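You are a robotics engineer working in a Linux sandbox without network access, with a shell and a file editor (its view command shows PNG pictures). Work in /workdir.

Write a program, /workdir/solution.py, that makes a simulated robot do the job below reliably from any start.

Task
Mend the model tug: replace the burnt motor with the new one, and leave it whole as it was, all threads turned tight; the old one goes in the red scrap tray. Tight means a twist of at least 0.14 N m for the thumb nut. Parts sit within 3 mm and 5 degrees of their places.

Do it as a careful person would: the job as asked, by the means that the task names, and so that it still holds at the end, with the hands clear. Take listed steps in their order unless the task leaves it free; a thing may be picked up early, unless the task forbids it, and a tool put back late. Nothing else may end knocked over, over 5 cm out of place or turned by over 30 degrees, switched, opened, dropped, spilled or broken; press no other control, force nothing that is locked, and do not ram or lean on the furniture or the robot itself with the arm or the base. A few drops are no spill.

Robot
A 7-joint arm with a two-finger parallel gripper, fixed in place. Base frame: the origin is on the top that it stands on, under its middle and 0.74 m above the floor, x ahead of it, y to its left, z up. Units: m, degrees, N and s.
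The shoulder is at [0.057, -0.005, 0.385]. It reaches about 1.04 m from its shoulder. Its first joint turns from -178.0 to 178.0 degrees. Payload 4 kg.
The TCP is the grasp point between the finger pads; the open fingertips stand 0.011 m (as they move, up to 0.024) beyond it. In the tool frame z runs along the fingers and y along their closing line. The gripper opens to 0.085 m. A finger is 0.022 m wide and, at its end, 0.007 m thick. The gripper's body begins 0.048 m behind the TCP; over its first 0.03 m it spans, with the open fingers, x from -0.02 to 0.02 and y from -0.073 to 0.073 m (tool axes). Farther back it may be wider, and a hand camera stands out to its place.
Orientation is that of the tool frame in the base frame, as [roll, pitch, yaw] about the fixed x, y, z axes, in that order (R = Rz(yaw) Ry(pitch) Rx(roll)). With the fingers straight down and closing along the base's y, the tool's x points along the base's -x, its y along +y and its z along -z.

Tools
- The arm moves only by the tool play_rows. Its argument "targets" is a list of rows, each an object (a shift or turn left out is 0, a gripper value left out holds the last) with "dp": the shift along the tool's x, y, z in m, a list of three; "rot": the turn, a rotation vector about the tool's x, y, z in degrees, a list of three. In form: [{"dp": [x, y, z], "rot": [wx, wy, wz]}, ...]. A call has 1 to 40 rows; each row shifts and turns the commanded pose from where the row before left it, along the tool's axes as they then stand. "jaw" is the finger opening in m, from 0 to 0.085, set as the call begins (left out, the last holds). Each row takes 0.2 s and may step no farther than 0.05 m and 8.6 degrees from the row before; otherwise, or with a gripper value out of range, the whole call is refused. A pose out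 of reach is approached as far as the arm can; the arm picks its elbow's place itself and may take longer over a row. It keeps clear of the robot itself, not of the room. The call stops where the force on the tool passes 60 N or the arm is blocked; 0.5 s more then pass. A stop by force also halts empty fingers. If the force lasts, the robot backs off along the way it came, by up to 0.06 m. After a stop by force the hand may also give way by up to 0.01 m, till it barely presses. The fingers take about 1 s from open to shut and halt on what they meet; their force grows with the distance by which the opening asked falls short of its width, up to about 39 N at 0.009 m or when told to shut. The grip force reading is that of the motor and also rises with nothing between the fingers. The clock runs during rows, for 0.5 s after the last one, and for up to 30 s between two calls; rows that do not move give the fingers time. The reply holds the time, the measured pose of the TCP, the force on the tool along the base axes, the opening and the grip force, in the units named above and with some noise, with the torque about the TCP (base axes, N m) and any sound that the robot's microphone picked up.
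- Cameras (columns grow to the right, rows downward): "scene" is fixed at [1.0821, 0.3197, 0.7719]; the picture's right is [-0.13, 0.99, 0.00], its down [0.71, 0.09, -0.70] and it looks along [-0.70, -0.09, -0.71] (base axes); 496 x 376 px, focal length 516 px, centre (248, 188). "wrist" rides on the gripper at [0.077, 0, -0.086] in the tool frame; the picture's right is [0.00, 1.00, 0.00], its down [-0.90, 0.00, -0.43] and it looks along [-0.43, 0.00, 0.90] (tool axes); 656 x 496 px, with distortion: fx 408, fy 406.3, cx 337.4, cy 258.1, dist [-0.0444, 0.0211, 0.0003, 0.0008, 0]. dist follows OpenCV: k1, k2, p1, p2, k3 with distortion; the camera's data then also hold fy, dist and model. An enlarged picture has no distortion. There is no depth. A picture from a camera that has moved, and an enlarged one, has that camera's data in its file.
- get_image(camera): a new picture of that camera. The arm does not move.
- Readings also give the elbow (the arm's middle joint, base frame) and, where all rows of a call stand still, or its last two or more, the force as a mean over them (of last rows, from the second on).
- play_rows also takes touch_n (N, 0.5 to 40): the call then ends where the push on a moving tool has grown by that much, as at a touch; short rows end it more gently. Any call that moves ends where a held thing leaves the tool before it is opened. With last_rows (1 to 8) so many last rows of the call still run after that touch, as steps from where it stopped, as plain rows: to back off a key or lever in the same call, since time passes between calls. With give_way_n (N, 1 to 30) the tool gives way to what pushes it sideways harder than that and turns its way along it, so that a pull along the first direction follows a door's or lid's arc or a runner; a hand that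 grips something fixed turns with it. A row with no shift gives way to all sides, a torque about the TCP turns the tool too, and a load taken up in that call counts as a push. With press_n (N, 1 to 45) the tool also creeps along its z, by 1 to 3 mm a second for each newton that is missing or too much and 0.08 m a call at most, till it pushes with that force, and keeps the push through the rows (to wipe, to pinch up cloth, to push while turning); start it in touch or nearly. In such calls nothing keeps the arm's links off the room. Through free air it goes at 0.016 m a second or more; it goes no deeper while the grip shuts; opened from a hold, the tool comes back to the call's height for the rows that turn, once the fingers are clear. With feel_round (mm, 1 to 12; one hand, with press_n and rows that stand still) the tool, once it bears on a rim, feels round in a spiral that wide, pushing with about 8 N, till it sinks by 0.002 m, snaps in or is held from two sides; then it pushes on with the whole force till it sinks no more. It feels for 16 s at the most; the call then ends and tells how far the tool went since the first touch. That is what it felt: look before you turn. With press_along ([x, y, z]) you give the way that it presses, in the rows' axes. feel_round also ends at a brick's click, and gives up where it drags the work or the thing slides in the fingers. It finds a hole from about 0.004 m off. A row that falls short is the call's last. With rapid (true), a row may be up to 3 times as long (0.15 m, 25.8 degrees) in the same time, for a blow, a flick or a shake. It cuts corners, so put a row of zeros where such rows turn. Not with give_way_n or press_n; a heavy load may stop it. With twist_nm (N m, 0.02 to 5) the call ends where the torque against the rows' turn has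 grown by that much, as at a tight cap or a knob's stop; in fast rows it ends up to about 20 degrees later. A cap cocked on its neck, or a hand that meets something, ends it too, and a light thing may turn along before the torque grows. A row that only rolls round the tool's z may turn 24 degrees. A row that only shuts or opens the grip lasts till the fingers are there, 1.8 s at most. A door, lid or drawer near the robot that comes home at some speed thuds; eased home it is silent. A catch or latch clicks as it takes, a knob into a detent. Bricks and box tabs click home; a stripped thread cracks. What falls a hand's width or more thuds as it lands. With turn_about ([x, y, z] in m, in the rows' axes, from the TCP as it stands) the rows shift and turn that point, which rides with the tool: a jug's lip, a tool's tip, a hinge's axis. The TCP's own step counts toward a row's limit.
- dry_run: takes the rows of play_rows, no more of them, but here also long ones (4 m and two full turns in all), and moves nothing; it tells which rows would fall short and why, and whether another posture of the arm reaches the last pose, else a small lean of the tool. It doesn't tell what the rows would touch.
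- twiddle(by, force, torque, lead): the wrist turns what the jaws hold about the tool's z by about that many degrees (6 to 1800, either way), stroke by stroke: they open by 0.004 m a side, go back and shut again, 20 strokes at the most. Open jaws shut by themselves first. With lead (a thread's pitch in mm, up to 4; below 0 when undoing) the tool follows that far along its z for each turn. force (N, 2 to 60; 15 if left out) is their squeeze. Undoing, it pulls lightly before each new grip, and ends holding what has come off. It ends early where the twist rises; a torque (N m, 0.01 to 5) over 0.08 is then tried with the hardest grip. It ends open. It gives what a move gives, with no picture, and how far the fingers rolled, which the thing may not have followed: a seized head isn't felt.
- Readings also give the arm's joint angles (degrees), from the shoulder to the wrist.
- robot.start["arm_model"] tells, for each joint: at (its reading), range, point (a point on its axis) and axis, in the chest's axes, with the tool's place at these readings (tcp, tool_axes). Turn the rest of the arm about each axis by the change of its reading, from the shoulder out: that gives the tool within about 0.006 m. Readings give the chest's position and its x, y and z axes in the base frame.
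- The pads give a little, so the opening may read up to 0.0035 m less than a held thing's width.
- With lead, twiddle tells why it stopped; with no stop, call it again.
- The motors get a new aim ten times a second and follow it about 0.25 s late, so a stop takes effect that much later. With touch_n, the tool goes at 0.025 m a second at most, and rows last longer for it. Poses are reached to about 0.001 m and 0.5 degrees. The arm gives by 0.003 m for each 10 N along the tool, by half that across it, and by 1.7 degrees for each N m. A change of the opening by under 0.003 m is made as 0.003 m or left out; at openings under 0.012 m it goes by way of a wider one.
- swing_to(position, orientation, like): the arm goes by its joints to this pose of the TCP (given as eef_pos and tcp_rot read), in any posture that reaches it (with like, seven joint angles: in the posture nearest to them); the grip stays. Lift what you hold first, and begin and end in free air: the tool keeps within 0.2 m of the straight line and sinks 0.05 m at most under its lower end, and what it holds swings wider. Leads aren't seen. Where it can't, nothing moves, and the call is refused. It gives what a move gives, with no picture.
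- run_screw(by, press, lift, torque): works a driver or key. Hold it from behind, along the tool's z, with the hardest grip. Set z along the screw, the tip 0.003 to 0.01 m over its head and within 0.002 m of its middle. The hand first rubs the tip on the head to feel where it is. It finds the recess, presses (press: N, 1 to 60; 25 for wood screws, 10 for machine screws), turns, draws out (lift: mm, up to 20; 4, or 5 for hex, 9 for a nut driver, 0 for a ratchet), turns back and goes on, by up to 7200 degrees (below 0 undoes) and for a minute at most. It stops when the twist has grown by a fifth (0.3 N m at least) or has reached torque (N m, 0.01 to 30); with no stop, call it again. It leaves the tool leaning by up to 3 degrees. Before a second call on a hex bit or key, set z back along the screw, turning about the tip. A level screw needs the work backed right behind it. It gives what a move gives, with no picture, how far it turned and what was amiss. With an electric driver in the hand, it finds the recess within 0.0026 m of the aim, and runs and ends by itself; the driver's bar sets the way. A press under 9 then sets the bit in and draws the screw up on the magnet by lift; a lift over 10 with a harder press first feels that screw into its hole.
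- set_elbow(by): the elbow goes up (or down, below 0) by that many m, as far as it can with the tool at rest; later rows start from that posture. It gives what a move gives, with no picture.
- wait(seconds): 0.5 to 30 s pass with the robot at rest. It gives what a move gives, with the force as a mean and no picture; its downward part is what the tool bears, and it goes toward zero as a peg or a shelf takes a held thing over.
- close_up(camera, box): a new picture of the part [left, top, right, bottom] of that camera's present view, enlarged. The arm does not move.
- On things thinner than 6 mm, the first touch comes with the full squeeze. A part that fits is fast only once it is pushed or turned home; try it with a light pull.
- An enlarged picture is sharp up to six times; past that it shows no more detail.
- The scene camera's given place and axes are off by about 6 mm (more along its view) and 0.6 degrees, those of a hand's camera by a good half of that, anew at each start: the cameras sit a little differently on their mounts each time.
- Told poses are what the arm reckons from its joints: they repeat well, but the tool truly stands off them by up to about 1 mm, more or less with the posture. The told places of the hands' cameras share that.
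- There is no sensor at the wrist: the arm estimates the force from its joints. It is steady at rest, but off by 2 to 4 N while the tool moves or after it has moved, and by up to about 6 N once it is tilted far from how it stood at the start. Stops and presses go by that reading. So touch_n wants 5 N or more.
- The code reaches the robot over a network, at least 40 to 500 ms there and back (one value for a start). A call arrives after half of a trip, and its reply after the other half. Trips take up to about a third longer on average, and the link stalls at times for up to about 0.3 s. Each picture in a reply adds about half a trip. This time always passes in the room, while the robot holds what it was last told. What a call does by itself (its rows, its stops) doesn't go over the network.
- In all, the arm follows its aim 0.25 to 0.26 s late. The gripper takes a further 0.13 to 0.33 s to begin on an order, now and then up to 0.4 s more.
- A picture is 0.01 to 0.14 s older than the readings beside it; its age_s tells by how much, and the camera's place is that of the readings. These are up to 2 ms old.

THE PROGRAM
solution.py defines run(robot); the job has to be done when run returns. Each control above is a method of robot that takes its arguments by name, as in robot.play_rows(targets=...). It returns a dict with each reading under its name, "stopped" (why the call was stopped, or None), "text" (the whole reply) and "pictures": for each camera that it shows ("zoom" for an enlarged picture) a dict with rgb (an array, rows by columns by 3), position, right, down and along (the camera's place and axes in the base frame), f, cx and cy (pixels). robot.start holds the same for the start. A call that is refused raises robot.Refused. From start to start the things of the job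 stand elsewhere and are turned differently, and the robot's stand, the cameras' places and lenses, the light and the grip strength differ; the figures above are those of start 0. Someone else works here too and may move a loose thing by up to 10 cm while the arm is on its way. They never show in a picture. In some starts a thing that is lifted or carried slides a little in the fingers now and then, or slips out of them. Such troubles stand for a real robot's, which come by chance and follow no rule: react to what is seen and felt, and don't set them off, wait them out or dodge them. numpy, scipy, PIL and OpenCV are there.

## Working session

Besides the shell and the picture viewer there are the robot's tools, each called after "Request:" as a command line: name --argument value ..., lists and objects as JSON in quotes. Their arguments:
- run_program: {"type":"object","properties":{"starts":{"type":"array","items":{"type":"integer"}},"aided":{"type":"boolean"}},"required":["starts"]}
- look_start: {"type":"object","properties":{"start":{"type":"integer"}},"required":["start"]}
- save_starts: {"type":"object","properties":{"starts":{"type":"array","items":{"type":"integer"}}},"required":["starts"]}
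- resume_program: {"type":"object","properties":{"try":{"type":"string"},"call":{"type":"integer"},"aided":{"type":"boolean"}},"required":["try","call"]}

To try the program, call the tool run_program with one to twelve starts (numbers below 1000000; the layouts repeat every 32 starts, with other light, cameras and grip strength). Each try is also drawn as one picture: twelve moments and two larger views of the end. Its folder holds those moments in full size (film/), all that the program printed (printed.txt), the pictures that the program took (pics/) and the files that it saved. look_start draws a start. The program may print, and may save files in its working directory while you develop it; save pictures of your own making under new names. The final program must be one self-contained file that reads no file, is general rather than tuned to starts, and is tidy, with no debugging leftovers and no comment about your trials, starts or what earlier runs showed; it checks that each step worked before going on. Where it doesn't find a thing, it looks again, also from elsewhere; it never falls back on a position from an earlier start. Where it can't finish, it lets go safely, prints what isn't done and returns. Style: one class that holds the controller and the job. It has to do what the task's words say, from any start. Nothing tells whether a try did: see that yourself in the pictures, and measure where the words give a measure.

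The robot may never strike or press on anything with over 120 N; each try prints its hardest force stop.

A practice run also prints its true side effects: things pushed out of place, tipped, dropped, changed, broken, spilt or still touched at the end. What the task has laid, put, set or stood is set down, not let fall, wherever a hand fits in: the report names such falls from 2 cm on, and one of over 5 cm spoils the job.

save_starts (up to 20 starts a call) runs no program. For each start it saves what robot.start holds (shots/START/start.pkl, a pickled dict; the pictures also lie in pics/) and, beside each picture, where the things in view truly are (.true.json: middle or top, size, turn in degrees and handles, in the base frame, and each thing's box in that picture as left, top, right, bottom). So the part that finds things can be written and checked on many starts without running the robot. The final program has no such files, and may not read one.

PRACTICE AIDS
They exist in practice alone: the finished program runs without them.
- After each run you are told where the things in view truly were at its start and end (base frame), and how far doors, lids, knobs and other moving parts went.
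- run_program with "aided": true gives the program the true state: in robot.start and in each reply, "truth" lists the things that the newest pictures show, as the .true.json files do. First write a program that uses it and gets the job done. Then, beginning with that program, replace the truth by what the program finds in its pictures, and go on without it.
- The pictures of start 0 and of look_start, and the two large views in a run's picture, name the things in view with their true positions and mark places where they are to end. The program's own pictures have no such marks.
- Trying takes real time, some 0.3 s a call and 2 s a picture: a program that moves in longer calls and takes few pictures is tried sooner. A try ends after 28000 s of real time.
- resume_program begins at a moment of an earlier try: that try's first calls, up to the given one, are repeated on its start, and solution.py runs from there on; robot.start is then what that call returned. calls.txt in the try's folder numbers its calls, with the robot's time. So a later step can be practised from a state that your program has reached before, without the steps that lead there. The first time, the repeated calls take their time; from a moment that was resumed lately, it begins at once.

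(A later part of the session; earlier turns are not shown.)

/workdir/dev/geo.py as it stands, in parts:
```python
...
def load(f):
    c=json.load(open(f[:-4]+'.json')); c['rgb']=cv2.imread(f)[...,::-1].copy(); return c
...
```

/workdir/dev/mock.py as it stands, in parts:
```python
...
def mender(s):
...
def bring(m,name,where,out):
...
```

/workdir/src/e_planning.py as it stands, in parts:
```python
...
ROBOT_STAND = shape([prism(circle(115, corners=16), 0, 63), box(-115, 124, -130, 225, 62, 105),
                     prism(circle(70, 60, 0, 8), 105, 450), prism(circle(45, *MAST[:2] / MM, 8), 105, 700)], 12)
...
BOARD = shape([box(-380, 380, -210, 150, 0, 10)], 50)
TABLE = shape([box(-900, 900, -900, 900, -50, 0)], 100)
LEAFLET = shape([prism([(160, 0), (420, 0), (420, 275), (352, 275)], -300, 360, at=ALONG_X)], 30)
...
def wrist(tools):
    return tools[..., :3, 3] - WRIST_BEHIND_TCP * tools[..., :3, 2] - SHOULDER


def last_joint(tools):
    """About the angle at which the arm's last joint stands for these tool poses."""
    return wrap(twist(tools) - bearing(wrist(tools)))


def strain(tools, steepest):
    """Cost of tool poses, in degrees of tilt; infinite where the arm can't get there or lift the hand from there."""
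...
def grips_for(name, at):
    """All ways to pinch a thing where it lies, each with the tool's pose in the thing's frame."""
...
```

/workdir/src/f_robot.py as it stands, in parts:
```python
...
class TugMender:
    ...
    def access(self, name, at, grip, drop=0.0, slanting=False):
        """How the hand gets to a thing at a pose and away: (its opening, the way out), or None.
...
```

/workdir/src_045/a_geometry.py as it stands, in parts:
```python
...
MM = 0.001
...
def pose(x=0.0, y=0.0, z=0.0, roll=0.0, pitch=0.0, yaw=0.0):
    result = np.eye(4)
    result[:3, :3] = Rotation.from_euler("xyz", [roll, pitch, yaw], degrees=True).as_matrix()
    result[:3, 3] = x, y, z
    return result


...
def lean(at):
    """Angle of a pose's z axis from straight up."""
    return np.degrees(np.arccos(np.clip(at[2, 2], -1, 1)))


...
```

View /workdir/view/a.png

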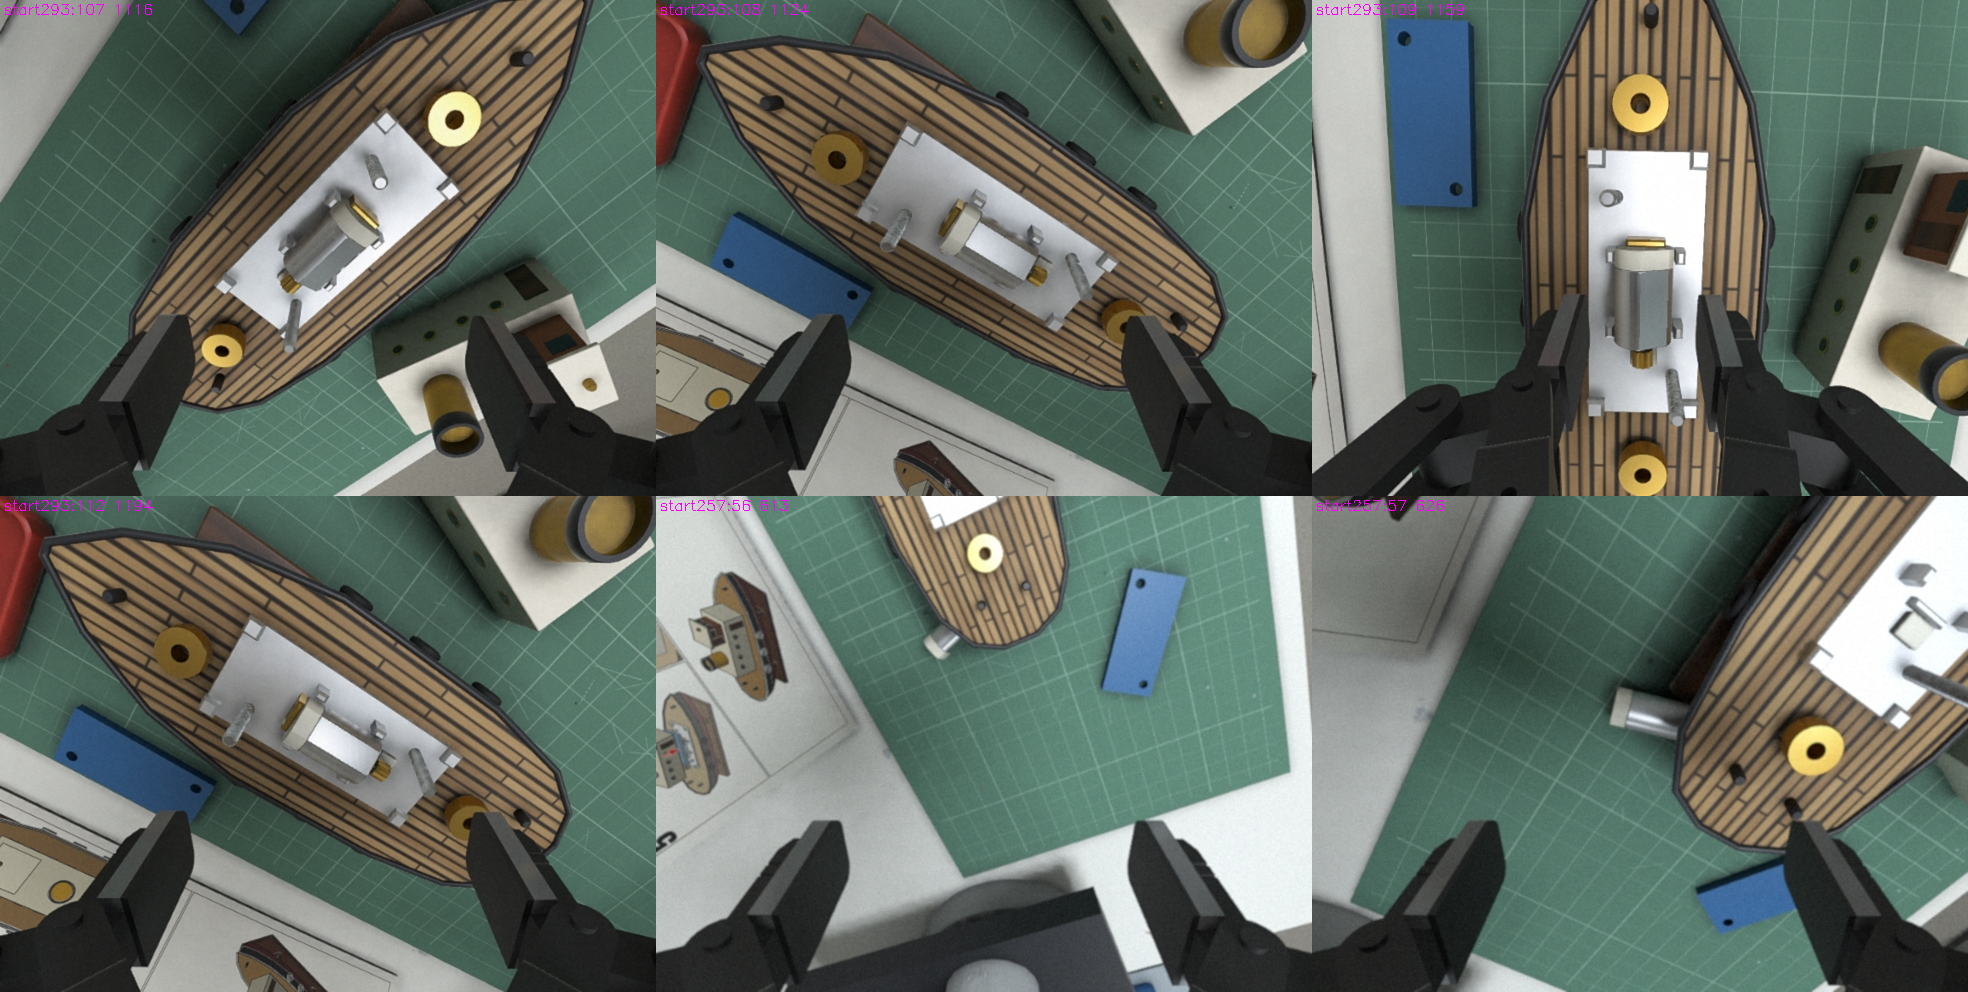

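```bash
cd /workdir && cat src/b_models.py src/d_things.py
```

```text
# ---------------------------------------------------------------- the things

MAT_TOP, DECK_TOP, TRAY_FLOOR = 0.010, 0.072, 0.014
STUDS = {"fore nut": (40, 13), "aft nut": (-40, -13)}
SIGNS = list(product((1, -1), repeat=2))
ALONG_X = pose(roll=90, yaw=90)


def hull_solids():
    """The hull on its stand; the origin is on the table under the motor, x points to the bow."""
    port = [(-145, 12), (-135, 32), (-110, 46), (-60, 53), (30, 53), (80, 43), (120, 24), (145, 3)]
    deck = [(x, -y) for x, y in port] + port[::-1]
    plain = {"seen": False}
    return ([prism(deck, 45, 71.9, "wood", "", **plain), prism(np.multiply(deck, 0.8), 20, 45, **plain),
             box(-88, 88, -42, 42, 10, 22, **plain), box(-59.4, 59.4, -25, 25, 72, 75, "white", ""),
             box(20.4, 23.4, -8, 8, 75, 87.5, **plain), box(-34, -21, -7, 7, 75, 79, **plain)]
            + [rod((*a, 72.1), (*b, 72.1), 1.9, "dark") for a, b in zip(deck, deck[1:] + deck[:1])]
            + [box(52 * s, 60 * s, 18 * t, 25.5 * t, 75, 82, **plain) for s, t in SIGNS]
            + [box(13 * s, 19 * s, 12.5 * t, 16.4 * t, 75, 86.5, **plain) for s, t in SIGNS]
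            + [prism(circle(3, x, y, 8), 75, 114, **plain) for x, y in STUDS.values()]
            + [prism(circle(3, x, y, 8), 72, 85, **plain) for x, y in ((113, 0), (-112, 16), (-112, -16))])


def deckhouse_solids(at=np.eye(4)):
    """The walls, the open underside, the doors and the pegs for the funnel and the wheelhouse."""
    return [box(-63.4, 63.4, -28.9, 28.9, -25.5, 25, "white", at=at),
            mark(rectangle(-60.4, 60.4, -25.9, 25.9), 25.5, at @ pose(roll=180), "white"),
            *[mark(rectangle(40.3, 55.3, -25 * s, 12 * s), 28.9, at @ pose(roll=90 * s)) for s in (1, -1)],
            prism(circle(8.1, -30, 0, 16), 25, 34.5, at=at), box(21.3, 45.7, -11, 11, 25, 33.5, at=at)]


def wheelhouse_solids(at=np.eye(4)):
    """The roof, the walls, the lamp and the socket."""
    return [box(-22.8, 22.8, -21.8, 21.8, 14.5, 17.2, "white", at=at),
            box(-19.5, 19.5, -19.5, 19.5, -17.5, 14.5, "brown", at=at),
            prism(circle(2.9, 11.2, 0, 10), 17.2, 22.2, "polished", at=at),
            mark(rectangle(-13, 13, -12, 12), 17.5, at @ pose(roll=180))]


def funnel_solids(at=np.eye(4)):
    """The wall, its black band and the bores at both ends."""
    return [prism(circle(13.4), -20, 12.2, "yellow", at=at), prism(circle(13.7), 12.2, 20, "", "dark", at=at),
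            prism(circle(11.3), 0, 20.1, at=at), mark(circle(10), 20, at @ pose(roll=180))]


def motor_solids(cap, can, flats):
    section = np.delete(np.clip(circle(11.85), (-12, -9.8), (12, 9.8)), [5, 6, 7, 17, 18, 19], 0)
    return [prism(section, -20, 12.1, can, at=ALONG_X), prism(section, 12.1, 20, cap, at=ALONG_X),
            prism(circle(4.1, corners=14), -31, -24, "brass", at=ALONG_X),
            box(-19.9, 12, -6.1, 6.1, -9.9, 9.9, flats, "", seen=flats != can)]


def tray_solids():
    corner = circle(8, 50.3, 35.5, 12)[:4]
    rim = list(np.r_[corner, corner[::-1] * (-1, 1), -corner, corner[::-1] * (1, -1)])
    return ([box(-55, 55, -40, 40, 10, 14, "red", seen=False)]
            + [box(55 * s, 58.5 * s, -38, 38, 14, 30, "red", seen=False) for s in (1, -1)]
            + [box(-53, 53, 40 * s, 43.5 * s, 14, 30, "red", seen=False) for s in (1, -1)]
            + [rod((*a, 29.6), (*b, 29.6), 2, "red") for a, b in zip(rim, rim[1:] + rim[:1])])


def tip_reach(opening):
    """How far the fingertips stand beyond the TCP; they swing forward as they shut."""
    return np.sqrt(0.0575 ** 2 - (opening / 2 - 0.0057) ** 2) - 0.033


@cache
def hand_shapes(opening_mm):
    """The fingers alone and the whole hand with its camera, in the tool frame."""
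    w, tip = opening_mm / 2, tip_reach(opening_mm * MM) / MM
    swing = np.arcsin(37 / 57.5) - np.arcsin((w - 5.5) / 57.5) - 0.12
    y, z = 30.6 + 31.7 * np.cos(swing), 31.7 * np.sin(swing) - 83.5
    fingers = []
    for at in (ALONG_X, pose(yaw=180) @ ALONG_X):
        fingers += [box(w, w + 7.3, tip - 38, tip, -11, 11, at=at),
                    prism([(w + 2, tip - 45), (w + 17, tip - 45), (w + 16, tip - 26), (w + 13, tip - 18),
                           (w + 2, tip - 18)], -8, 8, at=at),
                    prism([(w, tip - 58), (w + 31, tip - 58), (w + 31, tip - 47), (w + 15, tip - 38),
                           (w, tip - 38)], -14, 14, at=at),
                    prism([(6, -95), (30, -95), (w + 16, tip - 48), (w, tip - 50)], -20, 20, at=at),
                    prism([(30, -95), (y + 4, z - 9), (y + 8, z), (w + 33, tip - 49), (w + 20, tip - 46)],
                          -14, 14, at=at)]
    body = [box(-20, 20, -30, 30, -70, -48), box(-38, 38, -43, 43, -160, -70), box(60, 102, -22, 22, -122, -78),
            box(-55, 86, -45, 45, -165, -120), box(-56, -30, -30, 30, -127, -88),
            prism(circle(48, corners=8), -360, -165)]
    return shape(fingers, 8), shape(fingers + body, 8)


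def part(solids, spacing, cues, twins=(np.eye(4),), rests=((0, 0),), pinches=(), turns=(0,)):
    """A thing with the tints to seek it by, the turns that leave it alike and the ways it can lie.

    A pinch is the closing line (axis of the thing), the width there, the point between
    the pads, how far the fingertips may reach past that point (all mm) and its cost.
    turns are the angles about its z axis at which only its details tell it apart.
    """
    return SimpleNamespace(form=shape(solids, spacing), cues=cues.split(), pinches=pinches, twins=twins,
                           rests=[pose(0, 0, 0, *rest) for rest in rests], turns=turns)


def motor(cap, can, flats):
    return part(motor_solids(cap, can, flats), 2, cap + " brass", [pose(), pose(roll=180)],
                [(0, 0), (90, 0), (0, 90)],
                [(1, 24, (0, 0, 0), (5, 2), 0), (0, 51, (-5.5, 0, 0), (5, 1), 20), (2, 20, (0, 0, 0), (5, 2), 30),
                 (1, 24, (13, 0, 0), (4,), 35), (1, 24, (-13, 0, 0), (4,), 35)])


ROUND = [pose(yaw=yaw) for yaw in range(0, 360, 15)]
EITHER_END = [pose(), pose(yaw=180)]
ANY_FACE = [(0, 0), (180, 0), (90, 0), (-90, 0), (0, 90), (0, -90)]
NUT = part([prism(circle(11), -2.7, 7, "polished"), prism(circle(6.75, corners=20), -7, -2.6, "polished"),
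            prism(circle(3.85, corners=16), -7.1, 7.1)], 2, "brass", ROUND, [(0, 0), (0, 180), (0, 90), (0, 48)],
           [(1, 21, (0, 0, 2), (6, 3, 0), 0), (2, 14, (0, 0, 0), (5,), 60)])
PARTS = {
    "hull": part(hull_solids(), 5, "wood"),
    "tray": part(tray_solids(), 4, "red", EITHER_END),
    "deckhouse": part(deckhouse_solids(), 4, "white", rests=ANY_FACE, turns=(0, 180), pinches=[
        (1, 58, (0, 0, 13), (9,), 0), (1, 58, (42, 0, 0), (9,), 30), (1, 58, (-42, 0, 0), (9,), 30),
        (2, 51, (0, 15, 0), (9,), 30), (2, 51, (0, -15, 0), (9,), 30),
        (2, 51, (-52, 0, 0), (6,), 40), (2, 51, (56, 0, 0), (6,), 40)]),
    "wheelhouse": part(wheelhouse_solids(), 3, "brown", rests=ANY_FACE, turns=(0, 90, 180, 270), pinches=[
        (1, 44, (0, 0, 10), (8,), 0), (0, 46, (0, 0, 10), (8,), 0), (2, 40, (0, 0, 2.5), (8,), 30)]),
    "funnel": part(funnel_solids(), 2.5, "yellow", ROUND, [(0, 0), (0, 180), (0, 90)], [
        (1, 27, (0, 0, 4), (8, 4), 0), (1, 27, (0, 0, -6), (8, 4), 10)]),
    "clamp": part([box(-50, 50, -22, 22, -3.95, 3.95, "blue"),
                   *[prism(circle(3.6, x, y, 16), -4.05, 4.05) for x, y in STUDS.values()]], 3, "blue",
                  EITHER_END, [(0, 0), (180, 0), (90, 0), (0, 90)], [
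        (1, 44, (0, 0, 0), (2.5,), 0), (1, 44, (25, 0, 0), (2.5,), 25), (1, 44, (-25, 0, 0), (2.5,), 25),
        (2, 8, (0, 0, 0), (5,), 30)]),
    "fore nut": NUT,
    "aft nut": NUT,
    "burnt motor": motor("dark", "dark", "dark"),
    "new motor": motor("white", "", "steel"),
}

# Where each part belongs, on what.
SEATS = {
    "deckhouse": ("hull", pose(z=0.0975)),
    "wheelhouse": ("deckhouse", pose(x=0.034, z=0.043)),
    "funnel": ("deckhouse", pose(x=-0.030, z=0.0455)),
    "clamp": ("hull", pose(z=0.099)),
    "burnt motor": ("hull", pose(z=0.085)),
    "new motor": ("hull", pose(z=0.085)),
    **{nut: ("hull", pose(x * MM, y * MM, 0.110)) for nut, (x, y) in STUDS.items()},
}


def whole_tug(spacing, *more):
    house = SEATS["deckhouse"][1]
    wheelhouse, funnel = (house @ SEATS[name][1] for name in ("wheelhouse", "funnel"))
    return shape(hull_solids() + deckhouse_solids(house)[:1] + wheelhouse_solids(wheelhouse)[:2]
                 + funnel_solids(funnel)[:3] + list(more), spacing)


# ---------------------------------------------------------------- finding things

SURE = 0.45
IN_PLACE = (1, 1, 0, 0, 0, 2)
ON_LEVEL = (5, 5, 0, 0, 0, 8)
ASKEW = (5, 5, 4, 8, 8, 8)
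BETWEEN_PADS = (5, 1, 5, 1, 8, 1)
WIDE = (3, 2, 1.5, 1, 0.7, 0.4)
LEVELS = (MAT_TOP, 0.0, TRAY_FLOOR, DECK_TOP, 0.075, 0.095, 0.103, 0.109)


def blockers(world, name):
    return [(PARTS[other].form, at, 0.5 * MM) for other, at in world.items() if other != name]


@cache
def ways_to_lie(name):
    thing, ways = PARTS[name], []
    for rest, yaw in product(thing.rests, range(0, 360, 15)):
        way = pose(yaw=yaw) @ rest
        if all(abs(way @ twin - other).max() > 0.05 for other in ways for twin in thing.twins):
            ways.append(way)
    return ways


def height_range(name, at):
    heights = carry(at, PARTS[name].form.outer)[:, 2]
    return heights.min(), heights.max()


def tipped(name, at):
    """Angle by which a thing is off standing the right way up."""
    return min(lean(at @ twin) for twin in PARTS[name].twins)


def mismatch(name, at, place):
    """Distance and angle between a thing and a place, whichever twin of it suits best."""
    if PARTS[name].twins is ROUND:
        return distance(at, place), lean(inverse(place) @ at)
    return distance(at, place), min(turn_between(at @ twin, place) for twin in PARTS[name].twins)


def laid_flat(name, at):
    """The nearest pose in which a thing lies on one of its faces, and the angle to it."""
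    thing = PARTS[name]
    ups = [at[:3, :3] @ twin[:3, :3] @ rest[2, :3] for rest in thing.rests for twin in thing.twins]
    up = max(ups, key=lambda axis: axis[2])
    return spun(at, leant(up, UP)), lean(leant(up, UP))


def roof_levels(world):
    """The height of the deckhouse's upper face, if it is known."""
    walls = PARTS["deckhouse"].form.corners[0]
    return tuple(carry(at, walls)[:, 2].max() for name, at in world.items() if name == "deckhouse")


def borne(world, name, point, level, radius):
    """Tells whether there is something to stand on at this level, within a radius of a point."""
    shapes = [(form, at) for form, at, _ in blockers(world, name)]
    if level <= MAT_TOP:
        return all(clearance(np.array([[*point[:2], level + 4 * MM]]), *placed)[0] > 0 for placed in shapes)
    below = np.c_[np.r_[[point[:2]], circle(radius, *point[:2], 8)], np.full(9, level - MM)]
    return any(clearance(below, *placed).min() < 0.3 * MM for placed in shapes)


def buried(name, at, shapes):
    """Tells whether a thing at a pose would reach into any of some placed shapes."""
    points = carry(at, PARTS[name].form.outer)
    return any(clearance(points, form, place).min() < -3 * MM for form, place, *_ in shapes)


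def refit(views, name, at, world, slack, sizes=(2, 1.2, 0.7, 0.4), axes=np.eye(4)):
    """Fits a thing from a guess at its pose, seeking edges within sizes (mm): (likeness, pose)."""
    form, others = PARTS[name].form, blockers(world, name)
    scale = MM * views[0].focal[0] / distance(views[0].at, at)
    fitted = fit(views, form, at, others, slack, [max(2, round(size * scale)) for size in sizes], axes)
    if PARTS[name].twins is ROUND:
        spin = inverse(fitted) @ at
        fitted = fitted @ pose(yaw=np.degrees(np.arctan2(spin[1, 0] - spin[0, 1], spin[0, 0] + spin[1, 1])))
    marks = np.array([likeness(view, form, fitted, others) for view in views])
    return marks[:, 0] @ marks[:, 1] / max(marks[:, 1].sum(), 0.2), fitted


def in_sight(view, name, world):
    """What share of a thing a view should show."""
    return likeness(view, PARTS[name].form, world[name], blockers(world, name))[1]


def settle(views, name, at, world):
    """Fits a thing askew, and flat on each level that may bear it; the best: (likeness, pose)."""
    form = PARTS[name].form
    score, free = refit(views, name, at, world, ASKEW, WIDE)
    propped = any(gap(form, free, other, other_at, 4 * MM) < 4 * MM for other, other_at, _ in blockers(world, name))
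    found = [(score - (0.07 if propped else 0.2), free)]
    flat, angle = laid_flat(name, free)
    ray = flat[:3, 3] - views[0].at[:3, 3]
    for level in LEVELS + roof_levels(world):
        drop = resting(form, flat, level)[2, 3] - flat[2, 3]
        if angle < 15 and abs(drop) < 8 * MM and borne(world, name, flat[:3, 3], level, 0.3 * max(form.high)):
            score, placed = refit(views, name, shifted(flat, ray * drop / ray[2]), world, ON_LEVEL)
            found.append((score - 0.03 * (level == 0), placed))
    return best(found)


def credit(views, name, score, at, world):
    """Marks a fit down if the thing would be mostly out of sight, upset or inside another: (likeness, pose)."""
    others = blockers(world, name)
    share = np.mean([likeness(view, PARTS[name].form, at, others)[1] for view in views])
    return score * min(1.0, share / 0.5) * (not buried(name, at, others)) - 0.04 * (tipped(name, at) > 45), at


def shake(views, name, score, at, world):
    """Fits a thing that may lean on something from tilted guesses, as long as these do better: (likeness, pose)."""
    for _ in range(4 if score > 0.2 and PARTS[name].pinches else 0):
        ray = unit(at[:3, 3] - views[0].at[:3, 3])
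        starts = [shifted(spun(at, leant(UP, unit(np.r_[side, 1]))), ray * depth)
                  for side, depth in product(circle(0.35, corners=6), (-0.01, 0.01))]
        fits = [refit(views, name, start, world, (8, 8, 8, 15, 15, 15), (6, 4) + WIDE) for start in starts]
        other = best(credit(views, name, *found, world) for found in fits)
        if other[0] < score + 0.08:
            break
        score, at = other[0] - 0.07, other[1]
    return score, at


def fallen(views, name, last, world):
    """Fits a thing that has come down on whatever lies under a pose: (likeness, pose)."""
    form, others = PARTS[name].form, blockers(world, name)
    while height_range(name, last)[0] > MAT_TOP and not buried(name, last, others):
        last = raised(last, -2 * MM)
    at = best(sweep(views[0], form, turned(last, yaw), others, 0.04) for yaw in range(-24, 25, 6))[1]
    return credit(views, name, *shake(views, name, *settle(views, name, at, world), world), world)


def right_way_round(views, name, at, world):
    """Of the poses that give a thing the same outline, the one that suits its details and what sits on it."""
    def worth(way):
        seats = {other: way @ seat for other, (parent, seat) in SEATS.items() if parent == name and other not in world}
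        seen = {other: seat for other, seat in seats.items()
                if refit(views, other, seat, world | {name: way}, IN_PLACE)[0] > SURE}
        return len(seen) + refit(views, name, way, world | seen, IN_PLACE)[0]

    return max((at @ pose(yaw=turn) for turn in PARTS[name].turns), key=worth)


def track(view, name, at, world):
    """Fits a thing that should be about where it was: (likeness, pose)."""
    thing, others = PARTS[name], blockers(world, name)
    slid = best(sweep(view, thing.form, turned(at, yaw), others, 0.015)
                for yaw in ((0,) if thing.twins is ROUND else range(-12, 13, 3)))[1]
    found = [refit([view], name, start, world, ON_LEVEL, WIDE) for start in (at, slid)]
    at = best(found)[1]
    if thing.pinches:
        score, other = settle([view], name, at, world)
        return best(found + [(score - 0.02, other)])
    # One edge of a rail is easily taken for the other.
    return best(found + [refit([view], name, shifted(at, (x, y, 0)), world, ON_LEVEL)
                         for x, y in circle(3 * MM, corners=6)])


def track_held(view, name, at, world):
    """Fits a thing between the pads, where it may have slid: (likeness, pose)."""
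    stayed = refit([view], name, at, world, (0, 0.3, 0, 0, 0, 0.3), axes=view.tool)
    starts = [shifted(at, view.tool[:3, :3] @ (x * MM, 0, z * MM))
              for x, z in ((0, 0), (2.5, 2), (5, 5), (-2.5, -2), (-5, -4), (0, 8))]
    score, slid = best(refit([view], name, start, world, BETWEEN_PADS, WIDE, view.tool) for start in starts)
    return best([stayed, (score - 0.03, slid)])


def seek(views, name, world, area):
    """Looks for a thing lying any way on any level, mostly on a placed shape: all (likeness, pose)."""
    view, thing, others = views[0], PARTS[name], blockers(world, name)
    span = np.sort(thing.form.high - thing.form.low)
    size = span[1] * view.focal[0] / view.at[2, 3]
    clear = ~cover(view, view.screens)
    likely, taken = cover(view, [(*area, 0)]), cover(view, others)
    pixels = [pixel for cue in thing.cues for allowed in (likely & ~taken, likely & taken, ~likely)
              for pixel in patches(view, cue, size, 3, (clear & allowed).astype(np.float32))]
    guesses = []
    for pixel, level in product(pixels, (MAT_TOP, DECK_TOP, 0.1, *roof_levels(world)) if thing.pinches else [MAT_TOP]):
        if borne(world, name, on_level(view, pixel, level + span[0] / 2), level, span[1] / 2):
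            for way in ways_to_lie(name):
                lying = resting(thing.form, way, level)
                start = shifted(lying, on_level(view, pixel, level + span[0] / 2) * (1, 1, 0))
                worth, at = sweep(view, thing.form, start, others, 0.5 * span[2] + 0.006, max(2.0, size / 20))
                guesses.append((worth - 0.02 * (tipped(name, at) > 45), at))
    found, tried = [], []
    for worth, at in ranked(guesses):
        near = [other for other in tried if distance(at, other) < 0.03]
        alike = [other for other in near if distance(at, other) < 0.008 and turn_between(at, other) < 20]
        if len(tried) < 14 and len(near) < 4 and not alike and worth > 0.4 and not buried(name, at, others):
            tried.append(at)
            at = refit([view], name, at, world, ON_LEVEL, (4, 3, 2))[1]
            score, at = settle(views, name, at, world) if thing.pinches else track(view, name, at, world)
            found.append(credit(views, name, score, at, world))
    return found
```

```bash
cd /workdir && for f in runs/0{23,26,30,34,41}_*/detail.txt runs/046_start295/detail.txt; do grep -n "slipped out" $f | grep -E " (travel|lift|lower|move|put|pick|unscrew) " | awk -F: '{print $1}' | while read n; do t=$(sed -n ${n}p $f | awk '{print $1}'); if [ "$t" != "$last" ]; then echo "== $f"; head -n $n $f | grep -E "take_up|lift |travel|lower|STOP|slipped" | tail -4 | cut -c1-150; fi; last=$t; done; done 2>/dev/null | head -120
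```

```text
== runs/026_start41/detail.txt
 399.0 take_up clamp -> None  
 401.2 lift [0. 0. 0.] 14 -> False  
 404.1 STOP stopped in row 8: the held thing left the tool; the commanded pose is now the measured one
 407.9 travel (-189.6 -119.5 59.2|179.6 0.1 -0.2) !! InterruptedError('the clamp slipped out of the fingers')
== runs/030_start131/detail.txt
 349.6 take_up aft nut -> None  
 350.9 lift [0. 0. 0.] 7 -> False  
 357.1 STOP stopped in row 25: the held thing left the tool; the commanded pose is now the measured one
 360.8 travel (-86.7 0.3 128.1|-179.9 0.0 -1.7) !! InterruptedError('the aft nut slipped out of the fingers')
== runs/030_start131/detail.txt
 460.3 take_up burnt motor -> None  
 462.4 lift [0. 0. 0.] 14 -> False  
 464.9 STOP stopped in row 5: the held thing left the tool; the commanded pose is now the measured one
 468.4 travel (232.0 49.0 67.9|-180.0 -7.9 -0.4) !! InterruptedError('the burnt motor slipped out of the fingers')
== runs/030_start138/detail.txt
 115.8 take_up deckhouse -> None  
 117.8 lift [0. 0. 0.] 14 -> False  
 119.0 STOP stopped in row 2: the held thing left the tool; the commanded pose is now the measured one
 123.1 travel (-0.5 -140.1 84.4|179.8 0.1 -14.6) !! InterruptedError('the deckhouse slipped out of the fingers')
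== runs/030_start155/detail.txt
 579.9 take_up fore nut -> None  
 582.2 lift [0. 0. 0.] 14 -> False  
 583.5 STOP stopped in row 2: the held thing left the tool; the commanded pose is now the measured one
 587.2 travel (39.5 12.7 155.0|179.9 0.1 -14.9) !! InterruptedError('the fore nut slipped out of the fingers')
== runs/034_start155/detail.txt
 128.8 take_up deckhouse -> None  
 131.1 lift [0. 0. 0.] 14 -> False  
 134.3 STOP stopped in row 6: the held thing left the tool; the commanded pose is now the measured one
 138.6 travel (-0.1 -139.9 80.7|-180.0 0.0 -15.9) !! InterruptedError('the deckhouse slipped out of the fingers')
== runs/041_start257/detail.txt
 402.5 take_up aft nut -> None  
 403.8 lift [0. 0. 0.] 7 -> False  
 405.3 STOP stopped in row 1: the held thing left the tool; the commanded pose is now the measured one
 408.8 travel (-86.0 -2.6 127.4|179.9 -0.3 122.1) !! InterruptedError('the aft nut slipped out of the fingers')
== runs/041_start257/detail.txt
 569.7 lower (-33.6 -51.6 98.3|-180.0 -45.0 75.3) [10 10] -> -0.0002042 [-1.7, 0.4, 1.9] 
 573.6 take_up aft nut -> None  
 576.4 STOP stopped in row 10: the held thing left the tool; the commanded pose is now the measured one
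 579.9 lift [-0. -0.  0.] 14 !! InterruptedError('the aft nut slipped out of the fingers')
== runs/041_start257/detail.txt
 631.9 take_up aft nut -> None  
 634.0 lift [0. 0. 0.] 14 -> False  
 638.7 STOP stopped in row 17: the held thing left the tool; the commanded pose is now the measured one
 642.2 travel (-145.5 -129.3 59.9|180.0 45.1 -75.0) !! InterruptedError('the aft nut slipped out of the fingers')
== runs/041_start268/detail.txt
 403.9 take_up aft nut -> None  
 405.2 lift [0. 0. 0.] 7 -> False  
 407.1 STOP stopped in row 1: the held thing left the tool; the commanded pose is now the measured one
 410.9 travel (-83.9 4.5 127.8|-180.0 -0.1 -11.5) !! InterruptedError('the aft nut slipped out of the fingers')
== runs/041_start284/detail.txt
 540.4 take_up clamp -> None  
 543.0 lift [0. 0. 0.] 14 -> False  
 544.0 STOP stopped in row 2: the held thing left the tool; the commanded pose is now the measured one
 548.1 travel (-0.2 -0.9 150.7|179.9 0.6 0.4) !! InterruptedError('the clamp slipped out of the fingers')
== runs/041_start287/detail.txt
 587.4 travel (-0.5 -0.3 150.9|-179.8 0.0 -0.2) -> None j3 -41 j5 40 j6 49 j7 -21 pred 12 
 587.4 lower (-0.5 -0.3 150.9|-179.8 0.0 -0.2) [8 8] -> 0.00015 [-0.4, 2.0, -1.8] 
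 591.6 STOP stopped in row 1: the held thing left the tool; the commanded pose is now the measured one
 595.9 put clamp hull (-509.7 143.2 99.0|0.0 0.0 -45.0) !! InterruptedError('the clamp slipped out of the fingers')
== runs/046_start295/detail.txt
 141.2 take_up deckhouse -> None  
 143.5 lift [0. 0. 0.] 0.003 14 -> False  
 146.5 STOP stopped in row 5: the held thing left the tool; the commanded pose is now the measured one
 150.8 travel (-1.0 -138.9 81.0|-179.8 -0.2 -15.1) !! InterruptedError('the deckhouse slipped out of the fingers')
```

```bash
cd /workdir && cat > /tmp/p257.py <<'E'
import sys; sys.argv=sys.argv[:1]
exec(open('/workdir/dev/mock.py').read())
def R(at):
    d=inverse(m.board)@at; return '(%.0f %.0f %.0f|%.0f %.0f %.0f)'%(*d[:3,3]*1000,*Rotation.from_matrix(d[:3,:3]).as_euler('xyz',degrees=True))
def case(run,name,*p):
    global m
    l=pickle.load(open(f'/workdir/runs/{run}/log.pkl','rb'))[-1]
    m=mender(12); m.world=dict(l['things']); m.board=l['board']; m.fixtures=[(ROBOT_STAND,np.eye(4)),(BOARD,m.board),(TABLE,m.board)]; m.keep_out=[(LEAFLET,m.board)]
    m.aim=m.tool=m.board@pose(z=.2,roll=180); m.joint=last_joint(m.tool)
    at=m.world[name]=m.board@pose(*np.multiply(p[:3],MM),*p[3:])
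    G=grips_for(name,at); T=np.array([at@g.at for g in G]); S=strain(T,66)
    ok=[(round(180-lean(t)),g.width,round(float(np.linalg.norm(wrist(t))),2),bool(np.isfinite(s))) for g,t,s in zip(G,T,S) if m.access(name,at,g,slanting=True)]
    m.keep_out=[]
    ok2=[(round(180-lean(t)),g.width) for g,t,s in zip(G,T,S) if np.isfinite(s) and m.access(name,at,g,slanting=True)]
    m.keep_out=[(LEAFLET,m.board)]
    print(run,len(G),len(ok),sorted(set(ok))[:8],'| no leaflet',len(ok2),sorted(set(ok2))[:8])
    out=[]; print('  ',bring(m,name,'aside',out),out)
if __name__=='__main__':
    case('046_start257','new motor',-128.4,47.8,19.9,0,0,106.3)
    case('046_start257','new motor',-128.3,46.5,24.6,-8,1.3,109.3)
    case('046_start293','new motor',0,-2.4,85.5,19.2,.3,.7)
    case('046_start296','new motor',-24.5,163.1,9.9,0,0,-.5)
    case('046_start290','clamp',-18.4,-95.5,30.8,102.6,.2,-14.3)
E
python /tmp/p257.py
```

```text
046_start257 1320 96 [(16, 0.024, 0.3, True), (24, 0.024, 0.29, True), (32, 0.024, 0.29, True), (32, 0.024, 0.3, True), (39, 0.024, 0.3, True), (39, 0.024, 0.31, True), (45, 0.024, 0.31, True)] | no leaflet 282 [(16, 0.024), (24, 0.024), (32, 0.024), (39, 0.024), (45, 0.024), (51, 0.024), (58, 0.024), (64, 0.024)]
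   True []
046_start257 1280 56 [(25, 0.024, 0.24, False), (25, 0.024, 0.25, False), (33, 0.024, 0.25, False), (40, 0.024, 0.26, False)] | no leaflet 52 [(51, 0.024), (58, 0.024), (64, 0.024)]
   False ['STUCK 2s']
046_start293 1144 4 [(19, 0.024, 0.48, True)] | no leaflet 4 [(19, 0.024)]
   True ['new m>(-60 110 20|0) w24 c9 t19/0 j19/-10']
046_start296 1320 0 [] | no leaflet 200 [(0, 0.051000000000000004), (8, 0.051000000000000004), (16, 0.051000000000000004), (24, 0.051000000000000004), (32, 0.051000000000000004), (39, 0.051000000000000004), (45, 0.051000000000000004), (51, 0.051000000000000004)]
   True []
046_start290 228 0 [] | no leaflet 0 []
   False ['STUCK 0s']
```

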